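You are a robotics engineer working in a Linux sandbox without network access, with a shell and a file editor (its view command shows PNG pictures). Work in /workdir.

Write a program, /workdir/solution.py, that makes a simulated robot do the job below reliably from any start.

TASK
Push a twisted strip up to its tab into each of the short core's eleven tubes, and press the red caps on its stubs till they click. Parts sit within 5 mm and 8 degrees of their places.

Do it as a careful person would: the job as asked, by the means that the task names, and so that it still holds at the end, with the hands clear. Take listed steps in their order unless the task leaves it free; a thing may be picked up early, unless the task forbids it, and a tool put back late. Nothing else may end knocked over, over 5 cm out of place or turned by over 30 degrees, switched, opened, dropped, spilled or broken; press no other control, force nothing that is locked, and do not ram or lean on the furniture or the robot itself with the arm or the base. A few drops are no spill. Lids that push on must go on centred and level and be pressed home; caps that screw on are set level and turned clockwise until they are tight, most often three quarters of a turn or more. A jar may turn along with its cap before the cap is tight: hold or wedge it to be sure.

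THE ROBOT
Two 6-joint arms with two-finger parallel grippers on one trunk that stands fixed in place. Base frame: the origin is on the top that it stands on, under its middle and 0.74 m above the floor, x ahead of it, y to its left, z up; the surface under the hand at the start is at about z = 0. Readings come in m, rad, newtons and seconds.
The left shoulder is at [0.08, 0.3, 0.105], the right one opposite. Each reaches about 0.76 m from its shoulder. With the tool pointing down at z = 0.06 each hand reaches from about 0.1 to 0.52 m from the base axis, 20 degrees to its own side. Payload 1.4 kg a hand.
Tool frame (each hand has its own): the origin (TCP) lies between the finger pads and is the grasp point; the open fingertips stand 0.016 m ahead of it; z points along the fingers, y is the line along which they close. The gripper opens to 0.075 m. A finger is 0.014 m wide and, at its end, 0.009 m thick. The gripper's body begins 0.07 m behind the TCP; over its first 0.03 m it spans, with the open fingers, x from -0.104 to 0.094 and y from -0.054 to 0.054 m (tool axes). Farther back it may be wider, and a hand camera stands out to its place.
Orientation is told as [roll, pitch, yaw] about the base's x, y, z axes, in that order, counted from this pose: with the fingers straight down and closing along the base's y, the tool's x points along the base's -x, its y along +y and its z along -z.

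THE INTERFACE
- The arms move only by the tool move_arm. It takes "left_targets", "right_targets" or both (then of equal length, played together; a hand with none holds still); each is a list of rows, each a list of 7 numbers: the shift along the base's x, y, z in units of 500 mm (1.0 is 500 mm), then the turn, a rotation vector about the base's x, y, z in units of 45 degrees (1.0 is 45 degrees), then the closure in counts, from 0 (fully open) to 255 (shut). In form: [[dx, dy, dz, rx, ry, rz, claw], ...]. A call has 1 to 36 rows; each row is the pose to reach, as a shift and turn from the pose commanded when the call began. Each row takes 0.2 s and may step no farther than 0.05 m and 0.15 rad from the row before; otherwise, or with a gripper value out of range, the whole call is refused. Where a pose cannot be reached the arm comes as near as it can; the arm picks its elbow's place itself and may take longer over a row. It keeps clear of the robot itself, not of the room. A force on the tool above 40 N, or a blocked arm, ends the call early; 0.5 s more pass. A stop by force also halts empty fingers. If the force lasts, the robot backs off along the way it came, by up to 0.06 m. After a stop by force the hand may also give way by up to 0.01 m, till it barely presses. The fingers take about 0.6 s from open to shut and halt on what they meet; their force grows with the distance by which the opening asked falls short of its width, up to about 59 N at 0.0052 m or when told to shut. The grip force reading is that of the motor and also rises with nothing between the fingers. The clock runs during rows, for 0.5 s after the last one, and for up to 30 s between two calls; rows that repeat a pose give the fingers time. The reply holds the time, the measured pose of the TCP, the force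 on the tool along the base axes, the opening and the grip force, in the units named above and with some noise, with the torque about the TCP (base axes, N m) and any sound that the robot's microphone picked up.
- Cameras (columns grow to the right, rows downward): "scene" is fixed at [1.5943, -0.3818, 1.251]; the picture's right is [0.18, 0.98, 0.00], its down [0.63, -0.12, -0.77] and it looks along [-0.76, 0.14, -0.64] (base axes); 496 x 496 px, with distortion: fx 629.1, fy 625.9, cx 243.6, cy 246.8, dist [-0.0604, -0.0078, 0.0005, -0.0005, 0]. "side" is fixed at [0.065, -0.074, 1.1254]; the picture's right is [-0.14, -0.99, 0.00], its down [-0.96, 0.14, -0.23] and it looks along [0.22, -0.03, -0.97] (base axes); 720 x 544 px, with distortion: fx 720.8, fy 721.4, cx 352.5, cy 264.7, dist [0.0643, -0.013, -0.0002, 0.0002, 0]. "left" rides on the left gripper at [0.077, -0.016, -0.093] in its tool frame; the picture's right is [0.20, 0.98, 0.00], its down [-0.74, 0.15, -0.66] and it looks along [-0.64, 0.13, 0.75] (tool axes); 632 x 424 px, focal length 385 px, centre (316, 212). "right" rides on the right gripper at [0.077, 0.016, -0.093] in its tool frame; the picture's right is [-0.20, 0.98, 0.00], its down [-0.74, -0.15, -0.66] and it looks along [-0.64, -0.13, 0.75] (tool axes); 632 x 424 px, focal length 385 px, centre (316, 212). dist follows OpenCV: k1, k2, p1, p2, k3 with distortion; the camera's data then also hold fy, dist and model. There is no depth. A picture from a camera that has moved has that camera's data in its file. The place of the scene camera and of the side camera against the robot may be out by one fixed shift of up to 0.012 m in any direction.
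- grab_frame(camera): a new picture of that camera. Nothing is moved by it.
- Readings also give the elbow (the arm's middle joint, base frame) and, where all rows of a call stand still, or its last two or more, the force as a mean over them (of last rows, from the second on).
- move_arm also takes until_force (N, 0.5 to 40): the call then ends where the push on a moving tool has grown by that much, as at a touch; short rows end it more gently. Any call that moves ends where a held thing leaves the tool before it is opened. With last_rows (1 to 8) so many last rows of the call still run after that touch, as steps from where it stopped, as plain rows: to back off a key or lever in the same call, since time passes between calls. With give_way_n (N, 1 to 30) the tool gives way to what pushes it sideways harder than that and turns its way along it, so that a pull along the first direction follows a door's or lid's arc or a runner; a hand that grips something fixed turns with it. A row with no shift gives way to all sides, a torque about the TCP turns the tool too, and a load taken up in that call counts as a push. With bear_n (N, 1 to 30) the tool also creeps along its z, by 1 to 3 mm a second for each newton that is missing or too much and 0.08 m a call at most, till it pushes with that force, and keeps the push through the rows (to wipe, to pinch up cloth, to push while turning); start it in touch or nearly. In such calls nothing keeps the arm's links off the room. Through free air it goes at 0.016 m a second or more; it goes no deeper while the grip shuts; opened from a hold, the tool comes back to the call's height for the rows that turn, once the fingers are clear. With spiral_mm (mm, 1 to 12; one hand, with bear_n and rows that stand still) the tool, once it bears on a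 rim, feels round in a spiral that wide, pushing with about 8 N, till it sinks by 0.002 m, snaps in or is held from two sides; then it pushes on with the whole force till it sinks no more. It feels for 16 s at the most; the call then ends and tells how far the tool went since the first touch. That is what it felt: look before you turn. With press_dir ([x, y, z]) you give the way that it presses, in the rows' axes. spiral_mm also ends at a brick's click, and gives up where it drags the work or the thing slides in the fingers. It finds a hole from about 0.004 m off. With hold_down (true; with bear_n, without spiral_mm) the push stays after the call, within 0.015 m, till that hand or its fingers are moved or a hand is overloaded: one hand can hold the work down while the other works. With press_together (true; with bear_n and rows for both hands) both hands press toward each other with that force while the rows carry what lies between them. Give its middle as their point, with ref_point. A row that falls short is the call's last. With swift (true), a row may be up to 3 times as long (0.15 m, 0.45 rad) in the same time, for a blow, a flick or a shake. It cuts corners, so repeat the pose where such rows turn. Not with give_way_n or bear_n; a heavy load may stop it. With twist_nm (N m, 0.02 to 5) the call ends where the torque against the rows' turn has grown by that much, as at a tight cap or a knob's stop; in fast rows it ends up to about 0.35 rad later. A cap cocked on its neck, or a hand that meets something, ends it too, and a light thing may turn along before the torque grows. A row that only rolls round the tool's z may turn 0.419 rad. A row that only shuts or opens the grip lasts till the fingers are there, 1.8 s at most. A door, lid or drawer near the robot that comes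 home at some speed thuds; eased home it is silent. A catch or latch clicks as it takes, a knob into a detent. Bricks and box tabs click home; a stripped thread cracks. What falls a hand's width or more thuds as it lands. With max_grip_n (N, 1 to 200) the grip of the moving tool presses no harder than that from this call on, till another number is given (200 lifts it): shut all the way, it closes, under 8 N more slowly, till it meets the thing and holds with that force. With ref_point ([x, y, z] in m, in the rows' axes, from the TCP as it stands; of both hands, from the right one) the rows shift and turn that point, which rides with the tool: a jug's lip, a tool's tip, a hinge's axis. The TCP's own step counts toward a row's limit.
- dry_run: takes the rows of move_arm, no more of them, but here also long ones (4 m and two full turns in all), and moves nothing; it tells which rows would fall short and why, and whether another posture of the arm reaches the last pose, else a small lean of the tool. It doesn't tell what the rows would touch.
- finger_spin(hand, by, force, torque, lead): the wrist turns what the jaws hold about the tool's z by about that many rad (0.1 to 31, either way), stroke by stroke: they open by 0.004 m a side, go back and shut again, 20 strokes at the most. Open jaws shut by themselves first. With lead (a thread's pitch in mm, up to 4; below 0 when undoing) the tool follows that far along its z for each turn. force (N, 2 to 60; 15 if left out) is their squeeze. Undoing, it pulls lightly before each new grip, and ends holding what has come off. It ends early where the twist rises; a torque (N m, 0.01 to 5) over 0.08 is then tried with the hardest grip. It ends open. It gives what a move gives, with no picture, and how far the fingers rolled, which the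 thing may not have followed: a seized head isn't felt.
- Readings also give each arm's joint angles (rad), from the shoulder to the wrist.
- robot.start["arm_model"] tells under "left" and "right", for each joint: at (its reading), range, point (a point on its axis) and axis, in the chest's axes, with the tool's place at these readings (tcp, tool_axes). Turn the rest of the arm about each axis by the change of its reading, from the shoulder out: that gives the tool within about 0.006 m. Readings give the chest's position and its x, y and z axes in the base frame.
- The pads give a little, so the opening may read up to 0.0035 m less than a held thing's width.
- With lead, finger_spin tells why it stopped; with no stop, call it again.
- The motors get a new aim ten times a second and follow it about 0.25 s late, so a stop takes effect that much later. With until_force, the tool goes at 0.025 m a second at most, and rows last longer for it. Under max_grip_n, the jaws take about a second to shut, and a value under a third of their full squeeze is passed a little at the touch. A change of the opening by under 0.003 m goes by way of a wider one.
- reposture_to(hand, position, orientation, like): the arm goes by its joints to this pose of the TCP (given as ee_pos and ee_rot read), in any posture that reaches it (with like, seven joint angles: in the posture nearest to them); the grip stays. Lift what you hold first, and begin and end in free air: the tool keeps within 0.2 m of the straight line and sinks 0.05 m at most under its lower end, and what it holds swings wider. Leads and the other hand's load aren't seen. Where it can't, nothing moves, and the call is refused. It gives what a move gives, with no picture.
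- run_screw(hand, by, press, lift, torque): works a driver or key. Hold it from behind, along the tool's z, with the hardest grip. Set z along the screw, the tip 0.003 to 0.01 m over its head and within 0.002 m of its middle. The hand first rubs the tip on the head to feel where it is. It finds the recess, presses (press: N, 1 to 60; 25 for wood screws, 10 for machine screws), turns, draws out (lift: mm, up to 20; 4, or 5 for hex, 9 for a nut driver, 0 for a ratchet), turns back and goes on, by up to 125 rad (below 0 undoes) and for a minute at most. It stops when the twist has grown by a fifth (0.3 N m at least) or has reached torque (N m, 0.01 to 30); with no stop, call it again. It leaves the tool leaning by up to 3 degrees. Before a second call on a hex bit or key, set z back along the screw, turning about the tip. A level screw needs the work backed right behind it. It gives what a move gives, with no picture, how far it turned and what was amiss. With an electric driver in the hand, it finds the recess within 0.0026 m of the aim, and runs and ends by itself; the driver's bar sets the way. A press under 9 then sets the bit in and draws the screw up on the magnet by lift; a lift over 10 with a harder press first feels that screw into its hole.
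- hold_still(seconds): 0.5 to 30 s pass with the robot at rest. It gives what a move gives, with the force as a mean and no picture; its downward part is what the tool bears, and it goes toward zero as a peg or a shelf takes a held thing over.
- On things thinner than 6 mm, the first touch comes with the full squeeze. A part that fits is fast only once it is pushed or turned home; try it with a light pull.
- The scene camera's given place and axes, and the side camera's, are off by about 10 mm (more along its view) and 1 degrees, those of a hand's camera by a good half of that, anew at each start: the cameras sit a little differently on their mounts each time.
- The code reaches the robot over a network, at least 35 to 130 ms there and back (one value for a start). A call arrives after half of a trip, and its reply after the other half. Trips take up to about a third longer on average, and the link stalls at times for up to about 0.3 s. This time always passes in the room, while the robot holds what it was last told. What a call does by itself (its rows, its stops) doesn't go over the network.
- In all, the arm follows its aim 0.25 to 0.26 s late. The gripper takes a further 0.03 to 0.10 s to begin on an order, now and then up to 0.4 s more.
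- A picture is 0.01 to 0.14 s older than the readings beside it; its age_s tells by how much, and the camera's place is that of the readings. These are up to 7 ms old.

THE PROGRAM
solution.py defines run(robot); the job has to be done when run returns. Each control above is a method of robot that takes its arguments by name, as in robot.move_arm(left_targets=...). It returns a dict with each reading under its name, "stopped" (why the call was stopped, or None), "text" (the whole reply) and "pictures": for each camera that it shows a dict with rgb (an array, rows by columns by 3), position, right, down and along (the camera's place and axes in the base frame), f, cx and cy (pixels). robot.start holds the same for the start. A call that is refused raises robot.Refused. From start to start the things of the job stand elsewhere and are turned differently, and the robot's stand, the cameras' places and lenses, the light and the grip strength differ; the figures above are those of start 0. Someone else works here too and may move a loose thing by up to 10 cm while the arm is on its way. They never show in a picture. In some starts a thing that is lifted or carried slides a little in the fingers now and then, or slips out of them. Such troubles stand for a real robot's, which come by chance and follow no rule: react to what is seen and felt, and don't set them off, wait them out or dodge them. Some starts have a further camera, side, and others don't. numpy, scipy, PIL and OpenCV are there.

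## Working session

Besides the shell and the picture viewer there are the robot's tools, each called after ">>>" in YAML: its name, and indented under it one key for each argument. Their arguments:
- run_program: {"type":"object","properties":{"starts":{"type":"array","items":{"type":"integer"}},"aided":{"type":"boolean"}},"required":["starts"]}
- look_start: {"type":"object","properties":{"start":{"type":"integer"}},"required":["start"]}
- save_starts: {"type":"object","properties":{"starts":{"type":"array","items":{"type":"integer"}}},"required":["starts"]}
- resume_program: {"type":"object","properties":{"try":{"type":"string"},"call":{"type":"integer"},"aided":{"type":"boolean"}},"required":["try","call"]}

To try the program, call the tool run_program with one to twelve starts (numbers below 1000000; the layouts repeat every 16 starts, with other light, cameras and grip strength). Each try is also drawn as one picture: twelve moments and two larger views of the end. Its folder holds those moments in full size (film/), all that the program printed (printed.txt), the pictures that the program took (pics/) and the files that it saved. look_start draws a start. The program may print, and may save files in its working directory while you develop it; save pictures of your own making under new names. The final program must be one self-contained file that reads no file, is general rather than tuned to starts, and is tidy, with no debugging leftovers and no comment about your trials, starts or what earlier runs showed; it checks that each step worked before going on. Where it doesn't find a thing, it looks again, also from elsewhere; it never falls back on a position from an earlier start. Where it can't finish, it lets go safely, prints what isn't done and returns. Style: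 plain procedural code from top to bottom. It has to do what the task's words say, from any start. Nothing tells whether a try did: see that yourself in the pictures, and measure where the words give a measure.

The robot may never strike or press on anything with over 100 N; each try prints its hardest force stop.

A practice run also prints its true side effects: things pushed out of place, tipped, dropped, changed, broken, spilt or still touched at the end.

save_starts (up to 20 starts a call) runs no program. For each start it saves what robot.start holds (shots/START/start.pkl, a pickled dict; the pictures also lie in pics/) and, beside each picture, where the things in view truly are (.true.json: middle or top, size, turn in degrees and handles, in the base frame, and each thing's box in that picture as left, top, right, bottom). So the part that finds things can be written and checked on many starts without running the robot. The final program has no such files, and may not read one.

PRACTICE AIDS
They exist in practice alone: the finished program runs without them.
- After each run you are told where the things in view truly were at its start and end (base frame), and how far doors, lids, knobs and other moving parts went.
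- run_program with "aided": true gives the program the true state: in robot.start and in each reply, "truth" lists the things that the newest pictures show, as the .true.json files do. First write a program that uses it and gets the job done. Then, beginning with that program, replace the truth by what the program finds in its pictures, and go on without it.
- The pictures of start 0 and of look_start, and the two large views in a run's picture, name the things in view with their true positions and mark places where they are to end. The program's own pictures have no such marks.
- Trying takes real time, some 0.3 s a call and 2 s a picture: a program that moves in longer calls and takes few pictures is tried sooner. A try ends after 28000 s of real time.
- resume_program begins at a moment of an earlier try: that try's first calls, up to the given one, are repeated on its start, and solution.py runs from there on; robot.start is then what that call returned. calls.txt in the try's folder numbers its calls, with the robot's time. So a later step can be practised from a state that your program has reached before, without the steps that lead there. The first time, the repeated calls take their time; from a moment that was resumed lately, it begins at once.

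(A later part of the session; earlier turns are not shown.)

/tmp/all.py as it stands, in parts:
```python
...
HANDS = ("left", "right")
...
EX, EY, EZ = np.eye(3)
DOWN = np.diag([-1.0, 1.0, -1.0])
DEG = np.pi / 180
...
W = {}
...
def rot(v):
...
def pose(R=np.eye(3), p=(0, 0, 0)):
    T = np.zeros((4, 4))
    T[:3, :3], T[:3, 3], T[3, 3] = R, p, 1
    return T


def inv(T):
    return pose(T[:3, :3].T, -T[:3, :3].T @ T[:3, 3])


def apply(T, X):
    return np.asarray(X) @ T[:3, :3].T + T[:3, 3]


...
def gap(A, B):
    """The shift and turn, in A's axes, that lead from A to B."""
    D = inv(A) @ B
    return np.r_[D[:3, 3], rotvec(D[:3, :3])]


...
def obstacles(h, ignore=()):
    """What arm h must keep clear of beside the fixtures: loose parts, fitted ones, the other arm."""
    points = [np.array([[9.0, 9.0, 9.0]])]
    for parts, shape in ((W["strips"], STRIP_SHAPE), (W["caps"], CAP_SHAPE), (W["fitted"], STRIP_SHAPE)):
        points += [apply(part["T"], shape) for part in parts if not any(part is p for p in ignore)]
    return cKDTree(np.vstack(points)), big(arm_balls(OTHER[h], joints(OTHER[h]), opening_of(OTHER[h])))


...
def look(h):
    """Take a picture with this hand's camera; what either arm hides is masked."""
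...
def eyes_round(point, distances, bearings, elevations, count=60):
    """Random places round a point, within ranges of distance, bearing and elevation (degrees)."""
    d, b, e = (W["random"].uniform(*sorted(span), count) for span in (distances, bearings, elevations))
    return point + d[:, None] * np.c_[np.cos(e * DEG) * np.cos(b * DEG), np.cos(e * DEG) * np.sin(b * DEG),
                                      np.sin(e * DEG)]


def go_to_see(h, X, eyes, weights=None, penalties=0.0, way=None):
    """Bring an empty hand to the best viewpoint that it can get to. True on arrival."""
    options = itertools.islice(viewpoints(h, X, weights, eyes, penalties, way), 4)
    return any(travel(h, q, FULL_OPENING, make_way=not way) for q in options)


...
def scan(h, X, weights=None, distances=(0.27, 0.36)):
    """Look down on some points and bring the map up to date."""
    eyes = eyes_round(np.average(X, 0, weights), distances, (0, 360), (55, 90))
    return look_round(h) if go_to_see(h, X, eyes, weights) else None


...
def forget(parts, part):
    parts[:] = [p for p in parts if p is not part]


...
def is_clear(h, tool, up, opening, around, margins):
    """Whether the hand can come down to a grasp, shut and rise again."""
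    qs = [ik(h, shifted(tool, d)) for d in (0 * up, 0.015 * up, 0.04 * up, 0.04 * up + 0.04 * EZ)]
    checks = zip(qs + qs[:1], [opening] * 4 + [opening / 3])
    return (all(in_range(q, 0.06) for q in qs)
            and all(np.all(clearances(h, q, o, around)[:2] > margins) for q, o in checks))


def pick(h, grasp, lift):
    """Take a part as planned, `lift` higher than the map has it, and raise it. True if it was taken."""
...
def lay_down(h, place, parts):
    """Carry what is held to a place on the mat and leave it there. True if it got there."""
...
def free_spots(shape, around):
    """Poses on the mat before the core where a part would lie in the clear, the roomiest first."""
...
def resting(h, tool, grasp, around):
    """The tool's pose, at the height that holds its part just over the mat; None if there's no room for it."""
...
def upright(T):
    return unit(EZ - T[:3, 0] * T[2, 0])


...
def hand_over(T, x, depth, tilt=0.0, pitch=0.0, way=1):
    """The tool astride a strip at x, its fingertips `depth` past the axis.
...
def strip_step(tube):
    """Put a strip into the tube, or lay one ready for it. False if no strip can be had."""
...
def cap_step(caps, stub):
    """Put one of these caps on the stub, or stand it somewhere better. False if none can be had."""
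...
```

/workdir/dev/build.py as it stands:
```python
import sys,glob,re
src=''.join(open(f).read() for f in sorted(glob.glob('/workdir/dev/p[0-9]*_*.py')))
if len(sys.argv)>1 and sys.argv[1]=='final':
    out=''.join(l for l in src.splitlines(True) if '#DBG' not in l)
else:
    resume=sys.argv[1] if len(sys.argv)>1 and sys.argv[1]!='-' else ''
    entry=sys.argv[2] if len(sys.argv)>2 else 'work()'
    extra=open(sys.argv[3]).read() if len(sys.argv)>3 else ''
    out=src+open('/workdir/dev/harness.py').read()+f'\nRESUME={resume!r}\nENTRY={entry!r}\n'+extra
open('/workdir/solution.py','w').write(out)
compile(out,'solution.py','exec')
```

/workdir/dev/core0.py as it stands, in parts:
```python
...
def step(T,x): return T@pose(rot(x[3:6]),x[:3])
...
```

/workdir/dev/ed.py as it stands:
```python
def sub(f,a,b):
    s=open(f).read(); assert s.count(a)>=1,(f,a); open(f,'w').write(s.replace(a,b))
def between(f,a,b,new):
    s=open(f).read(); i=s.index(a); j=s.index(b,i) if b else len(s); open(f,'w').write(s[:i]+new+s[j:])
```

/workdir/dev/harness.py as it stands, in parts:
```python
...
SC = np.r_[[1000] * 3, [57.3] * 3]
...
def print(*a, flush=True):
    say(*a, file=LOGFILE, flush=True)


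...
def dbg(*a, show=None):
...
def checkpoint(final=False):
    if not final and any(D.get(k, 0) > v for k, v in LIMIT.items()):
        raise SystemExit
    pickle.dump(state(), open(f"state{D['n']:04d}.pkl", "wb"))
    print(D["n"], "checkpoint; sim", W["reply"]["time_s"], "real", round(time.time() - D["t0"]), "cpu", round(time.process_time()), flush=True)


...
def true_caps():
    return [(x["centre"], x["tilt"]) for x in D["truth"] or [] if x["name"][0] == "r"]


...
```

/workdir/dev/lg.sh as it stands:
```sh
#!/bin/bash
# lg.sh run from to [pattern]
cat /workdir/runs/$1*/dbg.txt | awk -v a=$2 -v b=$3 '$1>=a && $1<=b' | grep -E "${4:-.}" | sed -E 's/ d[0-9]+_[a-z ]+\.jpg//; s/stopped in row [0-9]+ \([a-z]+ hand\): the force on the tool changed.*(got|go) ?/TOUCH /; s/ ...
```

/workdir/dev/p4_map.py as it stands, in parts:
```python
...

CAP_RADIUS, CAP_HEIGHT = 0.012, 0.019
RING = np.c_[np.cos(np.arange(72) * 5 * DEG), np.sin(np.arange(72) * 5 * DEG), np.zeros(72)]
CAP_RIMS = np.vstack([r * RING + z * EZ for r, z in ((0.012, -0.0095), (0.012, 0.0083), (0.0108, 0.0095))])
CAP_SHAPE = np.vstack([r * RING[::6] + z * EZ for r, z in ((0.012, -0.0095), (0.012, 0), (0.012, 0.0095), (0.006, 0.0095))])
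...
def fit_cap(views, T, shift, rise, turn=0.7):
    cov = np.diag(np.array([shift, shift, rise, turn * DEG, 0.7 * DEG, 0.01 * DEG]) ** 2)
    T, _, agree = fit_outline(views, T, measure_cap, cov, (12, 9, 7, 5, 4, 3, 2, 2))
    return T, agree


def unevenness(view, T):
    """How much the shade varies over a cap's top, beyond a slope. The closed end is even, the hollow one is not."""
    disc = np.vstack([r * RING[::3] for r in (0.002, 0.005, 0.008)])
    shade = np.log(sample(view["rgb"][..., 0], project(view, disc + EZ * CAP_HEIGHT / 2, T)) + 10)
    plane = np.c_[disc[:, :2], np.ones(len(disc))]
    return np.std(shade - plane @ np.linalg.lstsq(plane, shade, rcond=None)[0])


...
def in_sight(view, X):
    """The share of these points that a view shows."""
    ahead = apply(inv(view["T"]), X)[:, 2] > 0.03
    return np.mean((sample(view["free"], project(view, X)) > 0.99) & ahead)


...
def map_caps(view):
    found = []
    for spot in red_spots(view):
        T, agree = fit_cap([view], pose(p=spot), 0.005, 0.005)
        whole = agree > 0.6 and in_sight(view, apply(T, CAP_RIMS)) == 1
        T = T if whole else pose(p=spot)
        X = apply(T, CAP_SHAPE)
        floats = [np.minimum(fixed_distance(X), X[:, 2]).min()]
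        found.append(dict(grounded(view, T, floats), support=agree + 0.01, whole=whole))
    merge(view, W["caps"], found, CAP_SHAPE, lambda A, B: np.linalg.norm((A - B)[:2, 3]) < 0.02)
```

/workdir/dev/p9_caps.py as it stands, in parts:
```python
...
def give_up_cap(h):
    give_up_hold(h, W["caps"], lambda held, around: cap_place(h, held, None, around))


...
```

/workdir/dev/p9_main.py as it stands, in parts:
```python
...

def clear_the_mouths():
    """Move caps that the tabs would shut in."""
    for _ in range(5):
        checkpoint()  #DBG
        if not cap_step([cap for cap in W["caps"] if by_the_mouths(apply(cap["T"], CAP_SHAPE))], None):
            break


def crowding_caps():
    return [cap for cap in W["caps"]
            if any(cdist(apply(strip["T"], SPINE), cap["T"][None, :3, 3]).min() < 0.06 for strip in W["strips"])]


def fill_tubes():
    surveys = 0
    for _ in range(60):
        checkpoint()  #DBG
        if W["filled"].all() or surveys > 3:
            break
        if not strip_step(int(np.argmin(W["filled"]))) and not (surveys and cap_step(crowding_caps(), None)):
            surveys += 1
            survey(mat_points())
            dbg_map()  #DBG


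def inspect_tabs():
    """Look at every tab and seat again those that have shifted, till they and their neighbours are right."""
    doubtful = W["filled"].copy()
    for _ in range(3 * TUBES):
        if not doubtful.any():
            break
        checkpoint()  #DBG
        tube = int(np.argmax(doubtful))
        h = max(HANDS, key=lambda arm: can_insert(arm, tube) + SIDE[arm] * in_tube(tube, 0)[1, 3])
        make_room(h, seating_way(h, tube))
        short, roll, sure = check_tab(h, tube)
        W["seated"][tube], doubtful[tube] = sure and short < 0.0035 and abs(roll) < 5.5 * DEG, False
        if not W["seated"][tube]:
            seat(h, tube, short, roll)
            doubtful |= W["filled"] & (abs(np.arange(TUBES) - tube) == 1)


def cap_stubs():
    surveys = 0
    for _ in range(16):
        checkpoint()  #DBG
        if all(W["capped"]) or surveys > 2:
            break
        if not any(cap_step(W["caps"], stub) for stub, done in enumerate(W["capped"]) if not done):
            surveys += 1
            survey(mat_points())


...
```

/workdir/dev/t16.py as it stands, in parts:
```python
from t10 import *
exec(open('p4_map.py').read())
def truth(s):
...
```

```bash
cd /workdir/dev; cat p9_caps.py
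```

```text
# ---------------------------------------------------------------- caps on stubs

CAP_PITCHES = np.arange(0, 51, 10) * DEG


def cap_grasps(h, T, around, margin, pitches):
    """Clear grasps on a standing cap, the best first."""
    natural = np.arctan2(T[1, 3] - 0.3 * SIDE[h], T[0, 3] - 0.06) / 2
    choices = itertools.product(pitches, np.arange(-180, 180, 15) * DEG, (0.046, 0.036))
    for pitch, yaw, opening in sorted(choices, key=lambda c: 3 * abs(c[0] - 0.15) + abs(wrap(c[1] - natural)) / 2 - 40 * c[2]):
        S = pose(rot(EZ * yaw), T[:3, 3])
        tool = hand_over(S, 0, 0.002, pitch=pitch)
        if is_clear(h, tool, EZ, opening, around, (max(margin, 0.001), margin)):
            yield {"tool": tool, "up": EZ, "opening": opening, "shape": CAP_SHAPE, "pitch": pitch,
                   "info": (round(pitch / DEG), round(yaw / DEG), opening),  #DBG
                   "grip": inv(tool) @ S, "grips": (inv(tool) @ S,) * 2}


def over_stub(stub, height, yaw=0.0):
    """A cap's pose with its rim this high over a stub's top."""
    return core_pose() @ pose(rot(EZ * yaw), (*STUBS[stub], STUB_TOP + CAP_HEIGHT / 2 + height - TUBE_Z))


def stub_yaw(h, stub, grip):
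    """How to turn the hand to bring a cap onto a stub; None if it can't."""
    around = obstacles(h)
    for yaw in sorted(np.arange(-60, 61, 10) * DEG, key=abs):
        qs = [ik(h, over_stub(stub, height, yaw) @ inv(grip)) for height in (0.04, 0.01, -0.02)]
        if all(in_range(q, 0.1) for q in qs) and np.all(clearances(h, qs[1], 0.04, around)[:2] > (0.002, 0.012)):
            return yaw
    return None


def stub_pitches(h, stub):
    """The pitches of the hand with which an arm can bring a cap onto a stub, or onto none in particular."""
    return [pitch for pitch in CAP_PITCHES
            if stub is None or stub_yaw(h, stub, inv(hand_over(np.eye(4), 0, 0.002, pitch=pitch))) is not None]


def cap_place(h, grasp, stub, around):
    """Where to stand a cap so that it can be taken to the stub from there: the tool's pose and the cap's."""
    pitches = {arm: stub_pitches(arm, stub) for arm in HANDS}
    for S in itertools.islice(free_spots(CAP_SHAPE * 1.6, around), 150):
        tool = resting(h, S @ inv(grasp["grip"]), grasp, around)
        if tool is not None and any(next(cap_grasps(arm, S, around, 0.008, pitches[arm]), None) for arm in HANDS):
            return tool, tool @ grasp["grip"]
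    return None


def cap_plan(h, cap, stub, direct, margin):
    """A grasp that brings the cap to the stub, or else one with a place to stand it; or None."""
    around = obstacles(h, [cap])
    if direct:
        return None if stub is None else next(cap_grasps(h, cap["T"], around, margin, stub_pitches(h, stub)), None)
    for grasp in itertools.islice(cap_grasps(h, cap["T"], around, margin, CAP_PITCHES), 3):
        place = cap_place(h, grasp, stub, around)
        if place:
            return dict(grasp, place=place)
    return None


def choose_cap(caps, stub):
    """The cap, arm and grasp to go on with. With no stub given, the cap is only to be stood elsewhere."""
    jobs = []
    for cap, h, direct, margin in itertools.product(caps, HANDS, (True, False), (0.003, -0.002)):
        y = cap["T"][1, 3]
        cost = (not direct) + 1.2 * cap["fails"] + 1.5 * (margin < 0) + 0.5 * (not cap["whole"]) - y * SIDE[h]
        if cap["fails"] < 8:
            jobs.append((cost + (0 if stub is None else abs(y - over_stub(stub, 0)[1, 3])), cap, h, direct, margin))
    for _, cap, h, direct, margin in sorted(jobs, key=lambda job: job[0]):
        grasp = cap_plan(h, cap, stub, direct, margin)
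        if grasp:
            return cap, h, grasp
    return None


def turning_grasps(h, cap):
    """Grasps on a cap that has fallen over, each with a place where it is set down nearer upright.

    The hand leans one way to take it and the other way to let go; failing that, it only moves the cap.
    """
    T, around = cap["T"], obstacles(h, [cap])
    yaws = [np.arctan2(T[1, 2], T[0, 2])] if T[2, 2] > -0.5 else np.arange(0, 360, 30) * DEG
    for pitches, yaw, way in itertools.product(np.array([(-30, 40), (-22, 34), (5, 5)]) * DEG, yaws, (1, -1)):
        first, last = pitches[::way]
        tool = hand_over(pose(rot(EZ * yaw), T[:3, 3]), 0, 0.003, pitch=first, way=way)
        if is_clear(h, tool, EZ, 0.042, around, (0.001, 0.001)):
            grasp = {"tool": tool, "up": EZ, "opening": 0.042, "shape": CAP_SHAPE, "grip": inv(tool) @ T,
                     "info": (round(first / DEG), round(last / DEG), round(yaw / DEG), way),  #DBG
                     "grips": (inv(tool) @ T,) * 2, "fails": cap["fails"], "gain": pitches[1] - pitches[0]}
            for S in itertools.islice(free_spots(CAP_SHAPE * 2.5, around), 150):
                down = resting(h, hand_over(S, 0, 0, pitch=last), grasp, around)
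                if down is not None:
                    yield dict(grasp, place=(down, pose(p=(down @ grasp["grip"])[:3, 3])))
                    break


def turn_cap(cap):
    """Turn a cap that has fallen over toward upright."""
    jobs = [(h, grasp) for h in HANDS for grasp in itertools.islice(turning_grasps(h, cap), 1)]
    if not jobs:
        return
    h, grasp = max(jobs, key=lambda job: job[1]["gain"] + 0.1 * SIDE[job[0]] * cap["T"][1, 3])
    dbg("turn", h, grasp["info"], grasp["place"][1][:3, 3])  #DBG
    if pick(h, grasp, 0.0):
        forget(W["caps"], cap)
        if not lay_down(h, grasp["place"], W["caps"]):
            give_up_cap(h)


def give_up_cap(h):
    give_up_hold(h, W["caps"], lambda held, around: cap_place(h, held, None, around))


def measure_held_cap(h, stub):
    """Measure the held cap against its stub with both hands' cameras. False if that fails."""
    held, tool = W["held"][h], tool_pose(h)
    beside, own = look(OTHER[h]), look(h)
    views = [beside, own] if sight_core(beside) else [own]
    own["T"], seen = tool @ mount(h), tool @ held["grip"]
    score = sight_stub(own, stub)
    T, agree = fit_cap([own], own["T"] @ inv(mount(h)) @ held["grip"], 0.003, 0.003)
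    T, both = fit_cap(views, T, 0.003, 0.003)
    dbg("cap grip", len(views), score, W["dbg"], agree, both, gap(seen, T) * SC, true_caps(), show=(own, [(T, measure_cap)]))  #DBG
    dbg("cap side", np.linalg.norm((beside["T"] - T)[:3, 3]), show=(beside, [(T, measure_cap)]))  #DBG
    if max(agree, both) < 0.5:
        return False
    held["grip"] = inv(tool) @ T
    return True


def cap_height(h):
    """How far the held cap's rim is over the stubs' tops."""
    return (tool_pose(h) @ W["held"][h]["grip"])[2, 3] - over_stub(0, 0)[2, 3]


def clicked():
    return "snap" in W["reply"]["text"]


def start_cap(h, stub, yaw):
    """Bring the held cap down over the stub. True once it has sunk onto it."""
    def at(height):
        return over_stub(stub, height, yaw) @ inv(W["held"][h]["grip"])

    if not travel(h, ik(h, at(0.04))):
        return False
    for attempt in range(5):
        if attempt % 2 == 0:
            subject = np.vstack([apply(over_stub(stub, z), CAP_SHAPE[:12:2]) for z in (0.015, -0.015)])
            watch(h, subject, over_stub(stub, 0)[:3, 3], [at(z) for z in (0.05, 0.015, -0.02)])
        move(h, at(0.015), 0.012)
        settle(h, at(0.015))
        if not holds(h):
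            return False
        if not measure_held_cap(h, stub):
            continue
        for height in (0.009, 0.006, 0.004, 0.0025):
            move(h, at(height))
        dbg("over", (tool_pose(h) - at(0))[:3, 3] * 1000)  #DBG
        move(h, at(-0.009), 0.003, contact=True)
        dbg("sunk", (tool_pose(h) - at(0))[:3, 3] * 1000, W["reply"][h + "_wrist_force"])  #DBG
        if cap_height(h) > -0.005 and attempt:
            play(h, [commanded(h)] * 2, bear_n=12, spiral_mm=6, press_dir=[0, 0, -1])
        if cap_height(h) < -0.005:
            return True
        move(h, shifted(tool_pose(h), 0.008 * EZ), 0.004)
    move(h, at(0.04), 0.012)
    return False


def press_down(h, home):
    """Press straight down on a cap, harder by degrees, till it clicks; then ease off. True if it clicked."""
    heard = clicked()
    for beyond in (0.008, 0.013, 0.018):
        if heard or move(h, shifted(home, -beyond * EZ), 0.003, contact=True):
            break
        heard = clicked()
        dbg("press", heard, (tool_pose(h) - home)[:3, 3] * 1000, W["reply"][h + "_wrist_force"])  #DBG
    heard = heard or clicked()
    move(h, tool_pose(h), contact=True)
    return heard


def check_cap(h, stub):
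    """Look at a stub. Returns how far its cap is above home, or None if it has none."""
    home = over_stub(stub, COLLAR_TOP - STUB_TOP)
    X = np.vstack([apply(home, CAP_SHAPE[::2]), apply(core_pose(), core_marks())])
    for _ in range(3):
        if go_to_see(h, X, eyes_round(home[:3, 3], (0.17, 0.26), (150, 210), (30, 45))):
            view = look(h)
            if sight_core(view):
                T, agree = fit_cap([view], home, 0.0005, 0.006)
                dbg("cap seen", agree, gap(home, T) * SC, true_caps(), show=(view, [(T, measure_cap)]))  #DBG
                if agree > 0.5:
                    return gap(home, T)[2]
    return None


def press_cap(h, stub):
    """Press the held cap onto a stub. True if it has left the hand that way."""
    yaw, pitch = stub_yaw(h, stub, W["held"][h]["grip"]), W["held"][h]["pitch"]
    if yaw is None or not start_cap(h, stub, yaw):
        return False
    home = over_stub(stub, COLLAR_TOP - STUB_TOP, yaw)
    heard = press_down(h, home @ inv(W["held"][h]["grip"]))
    let_go(h, 0.016)
    on_top = hand_over(home, 0.007 * np.cos(pitch), -CAP_HEIGHT / 2 - 0.007 * np.sin(pitch), pitch=pitch)
    for presses in range(3):
        proud = check_cap(h, stub)
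        W["capped"][stub] = proud is not None or heard
        W["clicked"][stub] = (proud is None and heard) or (proud is not None and proud < 0.002 and (heard or presses > 0))
        if W["clicked"][stub] or proud is None or not travel(h, ik(h, shifted(on_top, 0.03 * EZ)), 0):
            break
        settle(h, shifted(on_top, 0.02 * EZ))
        heard = press_down(h, on_top)
        move(h, shifted(on_top, 0.04 * EZ), 0.015)
    return True


def cap_step(caps, stub):
    """Put one of these caps on the stub, or stand it somewhere better. False if none can be had."""
    job = choose_cap(caps, stub)
    if job is None:
        return False
    cap, h, grasp = job
    dbg("chose", "cap", stub, h, cap["T"][:3, 3], "place" in grasp)  #DBG
    grasp = take(h, cap, W["caps"], CAP_SHAPE, grasp, lambda h, c, *how: cap_plan(h, c, stub, *how))
    if grasp and not (lay_down(h, grasp["place"], W["caps"]) if "place" in grasp else press_cap(h, stub)):
        give_up_cap(h)
    return True
```

```bash
cd /workdir/dev; cat > /tmp/e1.py <<'EOF'
from ed import *
sub('p4_map.py','''def unevenness(view, T):''','''def fit_lying_cap(view, spot):
    guesses = (pose(rot(EZ * yaw) @ rot(EY * 90 * DEG), spot + 0.0025 * EZ) for yaw in np.arange(0, 180, 30) * DEG)
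    return max((fit_cap([view], T, 0.005, 0.005, 15) for T in guesses), key=lambda fit: fit[1])


def unevenness(view, T):''')
sub('p4_map.py','''        whole = agree > 0.6 and in_sight(view, apply(T, CAP_RIMS)) == 1
''','''        whole = in_sight(view, apply(T, CAP_RIMS)) == 1 and unevenness(view, T) < HOLLOW
        whole = whole and (agree > 0.85 or agree > max(0.6, fit_lying_cap(view, spot)[1]))
''')
sub('p4_map.py','''CAP_RADIUS, CAP_HEIGHT = 0.012, 0.019
''','''CAP_HEIGHT, HOLLOW = 0.019, 0.04
''')
between('p9_caps.py','def turning_grasps(h, cap):','def give_up_cap(h):','''def fallen_pose(h, cap):
    """Look at a cap from above and, if it is on its side, from one end.

    Returns its pose, with z toward the closed end; None if it stands or isn't made out.
    """
    view, spot = scan(h, apply(cap["T"], CAP_SHAPE), distances=(0.15, 0.22)), cap["T"][:3, 3]
    if view is None or cap["whole"]:
        return None
    (T, on_end), (S, on_side) = fit_cap([view], pose(p=spot), 0.005, 0.005), fit_lying_cap(view, spot)
    dbg("fallen", on_end, on_side, unevenness(view, T), S[:3, 3], S[:3, 2], true_caps(), show=(view, [(T if on_end > on_side else S, measure_cap)]))  #DBG
    if on_end > max(0.8, on_side - 0.05):
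        return pose(DOWN, spot) if unevenness(view, T) > HOLLOW else None
    S = pose(S[:3, :3], spot + 0.0025 * EZ)
    for end in sorted((S, S @ pose(DOWN)), key=lambda E: E[0, 2]) if on_side > 0.7 else ():
        bearing = np.arctan2(end[1, 2], end[0, 2]) / DEG
        if go_to_see(h, apply(S, CAP_SHAPE), eyes_round(spot, (0.15, 0.22), (bearing - 20, bearing + 20), (35, 55))):
            view = look(h)
            seen, agree = fit_cap([view], end, 0.003, 0.003, 5)
            dbg("end", agree, unevenness(view, seen), gap(end, seen) * SC, show=(view, [(seen, measure_cap)]))  #DBG
            if agree > 0.6:
                return end @ pose(DOWN) if unevenness(view, seen) > HOLLOW else end
    return None


def turning_grasps(h, cap, T):
    """Grasps on a cap that has fallen over, each with a place where it is set down nearer upright.

    The hand leans one way to take it and the other way to let go; failing that, it only moves the cap.
    """
    around = obstacles(h, [cap])
    yaws = [np.arctan2(T[1, 2], T[0, 2])] if T[2, 2] > -0.5 else np.arange(0, 360, 30) * DEG
    for pitches, yaw, way in itertools.product(np.array([(-30, 40), (-22, 34), (5, 5)]) * DEG, yaws, (1, -1)):
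        first, last = pitches[::way]
        tool = hand_over(pose(rot(EZ * yaw), T[:3, 3]), 0, 0.003, pitch=first, way=way)
        if is_clear(h, tool, EZ, 0.042, around, (0.001, 0.001)):
            grasp = {"tool": tool, "up": EZ, "opening": 0.042, "shape": CAP_SHAPE, "grip": inv(tool) @ T,
                     "info": (round(first / DEG), round(last / DEG), round(yaw / DEG), way),  #DBG
                     "grips": (inv(tool) @ T,) * 2, "fails": cap["fails"] / 2, "gain": pitches[1] - pitches[0]}
            for S in itertools.islice(free_spots(CAP_SHAPE * 2.5, around), 150):
                down = resting(h, hand_over(S, 0, 0, pitch=last), grasp, around)
                if down is not None:
                    yield dict(grasp, place=(down, pose(p=(down @ grasp["grip"])[:3, 3])))
                    break


def turn_cap(eye, cap):
    """If a cap has fallen over, turn it toward upright."""
    T = fallen_pose(eye, cap)
    jobs = [(h, grasp) for h in HANDS if T is not None for grasp in itertools.islice(turning_grasps(h, cap, T), 1)]
    if not jobs:
        return
    h, grasp = max(jobs, key=lambda job: job[1]["gain"] + 0.1 * (job[0] == eye))
    dbg("turn", h, grasp["info"], grasp["place"][1][:3, 3])  #DBG
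    if pick(h, grasp, cap["lift"]):
        forget(W["caps"], cap)
        if not lay_down(h, grasp["place"], W["caps"]):
            give_up_cap(h)


''')
sub('p9_caps.py','''        give_up_cap(h)
    return True
''','''        give_up_cap(h)
    elif not grasp and cap["support"] and not cap["whole"]:
        turn_cap(h, cap)
    return True
''')
EOF
cat ed.py; grep -n CAP_RADIUS p*.py; PYTHONPATH=. python /tmp/e1.py; ls /workdir/runs/029_start22/state* | tail -3; tail -5 /workdir/runs/029_start22/dbg.txt | cut -c1-200
```

```text
def sub(f,a,b):
    s=open(f).read(); assert s.count(a)>=1,(f,a); open(f,'w').write(s.replace(a,b))
def between(f,a,b,new):
    s=open(f).read(); i=s.index(a); j=s.index(b,i) if b else len(s); open(f,'w').write(s[:i]+new+s[j:])
p4_map.py:6:CAP_RADIUS, CAP_HEIGHT = 0.012, 0.019
/workdir/runs/029_start22/state0142.pkl
136 side [0.014,0.021,0.17] [([0.228, -0.416, 0.01], 0, -140.0)] d0136_side.jpg
138 side [-0.137,-0.013,0.109] [([0.228, -0.416, 0.01], 0, -140.0)] d0138_side.jpg
140 side [-0.021,0.127,0.128] [([0.228, -0.416, 0.01], 0, -140.0)] d0140_side.jpg
142 side [0.018,-0.116,0.113] [([0.156, -0.176, 0.012], 90, -94.0), ([0.228, -0.416, 0.01], 0, -140.0)] d0142_side.jpg
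142 checkpoint; sim 294.4 real 58 cpu 13
```

```bash
cd /workdir/dev; cat > /tmp/x.py <<'EOF'
def T1():
    for c in W["caps"]:
        dbg("cap", c["T"][:3,3], c["fails"], c["whole"])
        c["fails"]=0
    dbg("capped", W["capped"], W["filled"])
    for _ in range(4):
        checkpoint()
        caps=[c for c in W["caps"] if c["T"][1,3]>-0.38 or _>0 and c["T"][0,3]>0.26]
        if not caps or not cap_step(caps, 1) or W["capped"][1]:
            break
        dbg("truth", true_caps())
EOF
python build.py /workdir/runs/029_start22/state0142.pkl 'T1()' /tmp/x.py
```

```text
(no output)
```

>>> resume_program:
  try: "029_start22"
  call: 142
  aided: true

```text
start 22: the program ran to its end; ended at 295 s after 0 calls; force stops 0; side effects: none; picture: runs/031_start22/film.png
truly, at the start (base frame, m): tabbed strip middle [0.37, 0.295, 0.013], turned -104.0 degrees; tabbed strip middle [0.359, 0.194, 0.03], turned 0.0 degrees; tabbed strip middle [0.303, 0.316, 0.009], turned 117.0 degrees; tabbed strip middle [0.359, 0.128, 0.03], turned 0.0 degrees; tabbed strip middle [0.231, 0.015, 0.009], turned -46.0 degrees; tabbed strip middle [0.323, 0.024, 0.015], turned 85.0 degrees; tabbed strip middle [0.289, -0.105, 0.009], turned 178.0 degrees; tabbed strip middle [0.359, -0.407, 0.03], turned 0.0 degrees; tabbed strip middle [0.293, -0.598, 0.009], turned -146.0 degrees; tabbed strip middle [0.359, -0.473, 0.03], turned 0.0 degrees; tabbed strip middle [0.275, -0.283, 0.01], turned -129.0 degrees; red dust cap middle [0.198, -0.155, 0.01], turned -161.0 degrees; red dust cap middle [0.228, -0.416, 0.01], turned -140.0 degrees; leaflet middle [0.627, -0.171, 0.133], turned -92.0 degrees
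truly, at the end (base frame, m): tabbed strip middle [0.37, 0.295, 0.013], turned -104.0 degrees; tabbed strip middle [0.359, 0.194, 0.03], turned 0.0 degrees; tabbed strip middle [0.303, 0.316, 0.009], turned 117.0 degrees; tabbed strip middle [0.359, 0.128, 0.03], turned 0.0 degrees; tabbed strip middle [0.231, 0.015, 0.009], turned -46.0 degrees; tabbed strip middle [0.404, -0.015, 0.043], turned 0.0 degrees; tabbed strip middle [0.289, -0.105, 0.009], turned 178.0 degrees; tabbed strip middle [0.359, -0.407, 0.03], turned 0.0 degrees; tabbed strip middle [0.293, -0.598, 0.009], turned -146.0 degrees; tabbed strip middle [0.359, -0.473, 0.03], turned 0.0 degrees; tabbed strip middle [0.275, -0.283, 0.01], turned -129.0 degrees; red dust cap middle [0.159, -0.169, 0.012], turned -91.0 degrees; red dust cap middle [0.228, -0.416, 0.01], turned -140.0 degrees; leaflet middle [0.627, -0.171, 0.133], turned -92.0 degrees
CRASH
```

```bash
cd /workdir/dev; cut -c1-220 /workdir/runs/031_start22/dbg.txt | tail -20
```

```text
142 cap [0.136,-0.172,0.01] 0 False 
142 cap [0.213,-0.415,0.01] 0 True 
Traceback (most recent call last):
  File "solution.py", line 2370, in run
    exec(ENTRY)
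    ~~~~^^^^^^^
  File "<string>", line 1, in <module>
  File "solution.py", line 2386, in T1
    dbg("capped", W["capped"], W["filled"])
    ~~~^^^^^^^^^^^^^^^^^^^^^^^^^^^^^^^^^^^^
  File "solution.py", line 2298, in dbg
    print(D["n"], *[fmt(x) for x in a], tag, flush=True)
                    ~~~^^^
  File "solution.py", line 2279, in fmt
    return str(a.round(3 if abs(a).max() < 1 else 1).tolist()).replace(" ", "")
               ~~~~~~~^^^^^^^^^^^^^^^^^^^^^^^^^^^^^^
numpy._core._exceptions._UFuncOutputCastingError: Cannot cast ufunc 'multiply' output from dtype('float64') to dtype('bool') with casting rule 'same_kind'

142 checkpoint; sim 294.7 real 0 cpu 1
```

```bash
cd /workdir/dev; sed -i 's/    dbg("capped", W\["capped"\], W\["filled"\])//' /tmp/x.py; python build.py /workdir/runs/029_start22/state0142.pkl 'T1()' /tmp/x.py
```

```text
(no output)
```

>>> resume_program:
  try: "029_start22"
  call: 142
  aided: true

```text
start 22: the program ran to its end; ended at 338 s after 24 calls; force stops 0; side effects: none; picture: runs/032_start22/film.png
truly, at the start (base frame, m): tabbed strip middle [0.37, 0.295, 0.013], turned -104.0 degrees; tabbed strip middle [0.359, 0.194, 0.03], turned 0.0 degrees; tabbed strip middle [0.303, 0.316, 0.009], turned 117.0 degrees; tabbed strip middle [0.359, 0.128, 0.03], turned 0.0 degrees; tabbed strip middle [0.231, 0.015, 0.009], turned -46.0 degrees; tabbed strip middle [0.323, 0.024, 0.015], turned 85.0 degrees; tabbed strip middle [0.289, -0.105, 0.009], turned 178.0 degrees; tabbed strip middle [0.359, -0.407, 0.03], turned 0.0 degrees; tabbed strip middle [0.293, -0.598, 0.009], turned -146.0 degrees; tabbed strip middle [0.359, -0.473, 0.03], turned 0.0 degrees; tabbed strip middle [0.275,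 -0.283, 0.01], turned -129.0 degrees; red dust cap middle [0.198, -0.155, 0.01], turned -161.0 degrees; red dust cap middle [0.228, -0.416, 0.01], turned -140.0 degrees; leaflet middle [0.627, -0.171, 0.133], turned -92.0 degrees
truly, at the end (base frame, m): tabbed strip middle [0.37, 0.295, 0.013], turned -104.0 degrees; tabbed strip middle [0.359, 0.194, 0.03], turned 0.0 degrees; tabbed strip middle [0.303, 0.316, 0.009], turned 117.0 degrees; tabbed strip middle [0.359, 0.128, 0.03], turned 0.0 degrees; tabbed strip middle [0.231, 0.015, 0.009], turned -46.0 degrees; tabbed strip middle [0.404, -0.015, 0.043], turned 0.0 degrees; tabbed strip middle [0.289, -0.105, 0.009], turned 178.0 degrees; tabbed strip middle [0.359, -0.407, 0.03], turned 0.0 degrees; tabbed strip middle [0.293, -0.598, 0.009], turned -146.0 degrees; tabbed strip middle [0.359, -0.473, 0.03], turned 0.0 degrees; tabbed strip middle [0.275, -0.283, 0.01], turned -129.0 degrees; red dust cap middle [0.203, -0.233, 0.01], turned -113.0 degrees; red dust cap middle [0.228, -0.416, 0.01], turned -140.0 degrees; leaflet middle [0.627, -0.171, 0.133], turned -92.0 degrees
CRASH
```

```bash
cd /workdir/dev; cut -c1-220 /workdir/runs/032_start22/dbg.txt | tail -70
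```

```text
142 cap [0.136,-0.172,0.01] 0 False 
142 cap [0.213,-0.415,0.01] 0 True 
142 checkpoint; sim 294.7 real 0 cpu 1
142 chose cap 1 right [0.136,-0.172,0.01] False 
144 close False 0.4154 [0.145,-0.165,0.01] 0 0 d0144_close.jpg
146 scan False 0.4289 [0.14,-0.166,0.01] 0 0 d0146_scan.jpg
146 plan 4.337e-18 None None 
148 fallen 0.4865 1 0.03337 [0.139,-0.167,0.012] [1.0,0.001,-0.011] [([0.159, -0.169, 0.012], 90)] d0148_fallen.jpg
150 end 1 0.06005 [1.3,-0.5,-1.7,-0.5,-0.2,0.0] d0150_end.jpg
150 turn right (-30, 40, 0, 1) [0.172,-0.179,0.013] 
154 down 3.321 [-0.236,0.587,0.0] [3.2, 0.3, 8.2] 
155 at grasp [2.3,0.4,-3.8,-0.6,0.1,-0.2] 
156 shut 0.0227 53.2 True [1.1,0.3,-4.3,-0.5,-0.1,-0.2] 
159   >> stopped in row 1 (right hand): the held thing left the tool; the commanded pose is now the measured one
159 give up False [0.169,-0.179,0.085] 
Traceback (most recent call last):
  File "solution.py", line 2370, in run
    exec(ENTRY)
    ~~~~^^^^^^^
  File "<string>", line 1, in <module>
  File "solution.py", line 2392, in T1
    dbg("truth", true_caps())
    ~~~^^^^^^^^^^^^^^^^^^^^^^
  File "solution.py", line 2287, in dbg
    D[str(a[0])] = D.get(str(a[0]), 0) + 1
                   ~~~~~~~~~~~~~~~~~~~~^~~
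TypeError: can only concatenate list (not "int") to list

166 checkpoint; sim 337.6 real 49 cpu 12
```

```bash
cd /workdir/dev; cat > /tmp/e1.py <<'EOF'
from ed import *
sub('p9_caps.py','''    for pitches, yaw, way in itertools.product(np.array([(-30, 40), (-22, 34), (5, 5)]) * DEG, yaws, (1, -1)):
        first, last = pitches[::way]
        tool = hand_over(pose(rot(EZ * yaw), T[:3, 3]), 0, 0.003, pitch=first, way=way)
''','''    leans = np.array([(-30, 38), (-22, 34), (5, 5)]) * DEG
    for pitches, depth, yaw, way in itertools.product(leans, (0.007, 0.005), yaws, (1, -1)):
        first, last = pitches[::way]
        tool = hand_over(pose(rot(EZ * yaw), T[:3, 3]), 0, depth, pitch=first, way=way)
''')
sub('p9_caps.py','''round(yaw / DEG), way),''','''round(yaw / DEG), way, depth),''')
EOF
PYTHONPATH=. python /tmp/e1.py; sed -i 's/dbg("truth", true/dbg("tr", true/' /tmp/x.py;  python build.py /workdir/runs/029_start22/state0142.pkl 'T1()' /tmp/x.py
```

```text
(no output)
```

>>> resume_program:
  try: "029_start22"
  call: 142
  aided: true

```text
start 22: the program ran to its end; ended at 369 s after 50 calls; force stops 0; side effects: none; picture: runs/033_start22/film.png
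truly, at the start (base frame, m): tabbed strip middle [0.37, 0.295, 0.013], turned -104.0 degrees; tabbed strip middle [0.359, 0.194, 0.03], turned 0.0 degrees; tabbed strip middle [0.303, 0.316, 0.009], turned 117.0 degrees; tabbed strip middle [0.359, 0.128, 0.03], turned 0.0 degrees; tabbed strip middle [0.231, 0.015, 0.009], turned -46.0 degrees; tabbed strip middle [0.323, 0.024, 0.015], turned 85.0 degrees; tabbed strip middle [0.289, -0.105, 0.009], turned 178.0 degrees; tabbed strip middle [0.359, -0.407, 0.03], turned 0.0 degrees; tabbed strip middle [0.293, -0.598, 0.009], turned -146.0 degrees; tabbed strip middle [0.359, -0.473, 0.03], turned 0.0 degrees; tabbed strip middle [0.275, -0.283, 0.01], turned -129.0 degrees; red dust cap middle [0.198, -0.155, 0.01], turned -161.0 degrees; red dust cap middle [0.228, -0.416, 0.01], turned -140.0 degrees; leaflet middle [0.627, -0.171, 0.133], turned -92.0 degrees
truly, at the end (base frame, m): tabbed strip middle [0.37, 0.295, 0.013], turned -104.0 degrees; tabbed strip middle [0.359, 0.194, 0.03], turned 0.0 degrees; tabbed strip middle [0.303, 0.316, 0.009], turned 117.0 degrees; tabbed strip middle [0.359, 0.128, 0.03], turned 0.0 degrees; tabbed strip middle [0.231, 0.015, 0.009], turned -46.0 degrees; tabbed strip middle [0.404, -0.015, 0.043], turned 0.0 degrees; tabbed strip middle [0.289, -0.105, 0.009], turned 178.0 degrees; tabbed strip middle [0.359, -0.407, 0.03], turned 0.0 degrees; tabbed strip middle [0.293, -0.598, 0.009], turned -146.0 degrees; tabbed strip middle [0.359, -0.473, 0.03], turned 0.0 degrees; tabbed strip middle [0.275, -0.283, 0.01], turned -129.0 degrees; red dust cap middle [0.415, -0.29, 0.081], turned 169.0 degrees; red dust cap middle [0.228, -0.416, 0.01], turned -140.0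 degrees; leaflet middle [0.627, -0.171, 0.133], turned -92.0 degrees
```

```bash
cd /workdir/dev; cut -c1-220 /workdir/runs/033_start22/dbg.txt | tail -70
```

```text
142 cap [0.136,-0.172,0.01] 0 False 
142 cap [0.213,-0.415,0.01] 0 True 
142 checkpoint; sim 294.7 real 0 cpu 1
142 chose cap 1 right [0.136,-0.172,0.01] False 
144 close False 0.3884 [0.145,-0.165,0.01] 0 0 d0144_close.jpg
146 scan False 0.483 [0.141,-0.166,0.01] 0 0 d0146_scan.jpg
146 plan 4.337e-18 None None 
148 fallen 0.2703 1 0.03266 [0.139,-0.167,0.011] [1.0,-0.001,-0.011] [([0.159, -0.169, 0.012], 90)] d0148_fallen.jpg
150 end 1 0.06005 [1.2,-0.4,-1.1,-0.7,-0.2,0.0] d0150_end.jpg
150 turn right (-30, 38, 0, 1, 0.007) [0.169,-0.178,0.013] 
154 down 6.721 [-1.7,-0.0,0.0] [9.7, -4.1, 17.5] 
155 at grasp [3.0,1.1,-7.9,-0.4,0.4,-0.1] 
156 shut 0.0222 53.3 True [2.6,1.3,-7.9,-0.4,0.4,0.0] 
161   >> stopped in row 5 (right hand): the force on the tool changed by as much as was asked; the commanded pose now lies on the row's line, as far along as the tool got
161 down 7.964 [1.8,-0.3,0.0] [-2.3, -0.3, 6.5] 
162 laid [0.169,-0.178,0.013] 0 0 0.0222 
164 tr [([0.159, -0.169, 0.012], 90)] 
164 checkpoint; sim 332.6 real 51 cpu 7
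164 chose cap 1 right [0.169,-0.178,0.013] False 
166 close True 1.01 [0.168,-0.178,0.01] 4.869e-05 -0.2159 d0166_close.jpg
166 plan -0.0003484 (10, 15, 0.046) False 
170 down 0.2143 [-1.1,-0.2,0.0] [0.3, -0.6, 3.6] 
171 at grasp [-0.522,-0.064,-0.821,-0.005,0.075,0.226] 
172 shut 0.0226 53.1 True [-0.186,-0.027,-0.543,0.009,-0.042,0.218] 
181 cap grip 2 2.924 (array([-1. , -1.5]), np.float32(1.2662668)) 1 0.9831 [0.8,0.7,1.4,-0.0,0.2,-0.0] [([0.414, -0.289, 0.113], 0)] d0181_cap grip.jpg
181 cap side 0.306 d0181_cap side.jpg
185 over [0.0,0.1,2.4] 
186 sunk [-0.1,-0.0,-8.0] [0.5, 0.1, -0.8] 
187   >> heard: snap
187 press True [0.1,-0.8,-2.9] [1.6, 1.8, 11.9] 
192 cap seen 1 [-0.032,0.406,-0.161,0.147,0.053,-0.0] [([0.415, -0.29, 0.081], 0)] d0192_cap seen.jpg
192 checkpoint; sim 369.0 real 98 cpu 11
```

```bash
cd /workdir/dev; cat > /tmp/e1.py <<'EOF'
from ed import *
sub('p9_main.py','''def clear_the_mouths():''','''def attempt(step, *arguments):
    """Run one step of the job. If it breaks off, empty the hands so that the next can begin."""
    try:
        return step(*arguments)
    except (ArithmeticError, TypeError, ValueError) as error:
        print("A step broke off:", error, traceback.format_exc()[-700:])  #DBG
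        print("A step broke off:", error)
    for h in HANDS:
        if W["held"][h] is not None:
            (give_up_cap if W["held"][h]["shape"] is CAP_SHAPE else give_up_strip)(h)
    return True


def clear_the_mouths():''')
sub('p9_main.py','''if not cap_step([cap for cap in W["caps"] if by''','''if not attempt(cap_step, [cap for cap in W["caps"] if by''')
sub('p9_main.py','''        if not strip_step(int(np.argmin(W["filled"]))) and not (surveys and cap_step(crowding_caps(), None)):
''','''        tube = int(np.argmin(W["filled"]))
        if not (attempt(strip_step, tube) or surveys and attempt(cap_step, crowding_caps(), None)):
''')
sub('p9_main.py','''any(cap_step(W["caps"], stub) for''','''any(attempt(cap_step, W["caps"], stub) for''')
sub('p9_main.py','''        inspect_tabs()
        if np''','''        attempt(inspect_tabs)
        if np''')
EOF
PYTHONPATH=. python /tmp/e1.py; python build.py; cat sm.sh
```

```text
#!/bin/bash
# sm.sh run [from]: one line a step
W=220 ./lg.sh $1 ${2:-0} 9999 "chose|plan|give up|shut|>>|CRASH|Error|exit|Not done|tab held" | grep -v "head pan.*]$" | sed -E 's/head pan, tilt: \[[^]]*\] \| //' | awk '$2=="chose"{printf "\n%s %s%s",$1,$3,substr($4,1,1); if($NF=="True") printf "*"} $2=="plan"{printf " %s%s%s%s%s%s%s",$4,$5,$6,$7,$8,$9,$10} $2=="shut"{printf " %s%s",$3,($5=="True"?"":" EMPTY")} $2=="give"{printf " GIVEUP@%s %s",$1,$4} $2=="tab"{printf " %s",($4=="True"?"s":"MISS")} $2==">>"{printf " [%s %s %s %s]",$1,$3,$4,$5}'; echo; tail -n 12 /workdir/runs/$1*/dbg.txt | grep -E "Not done|exit|Error"
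```

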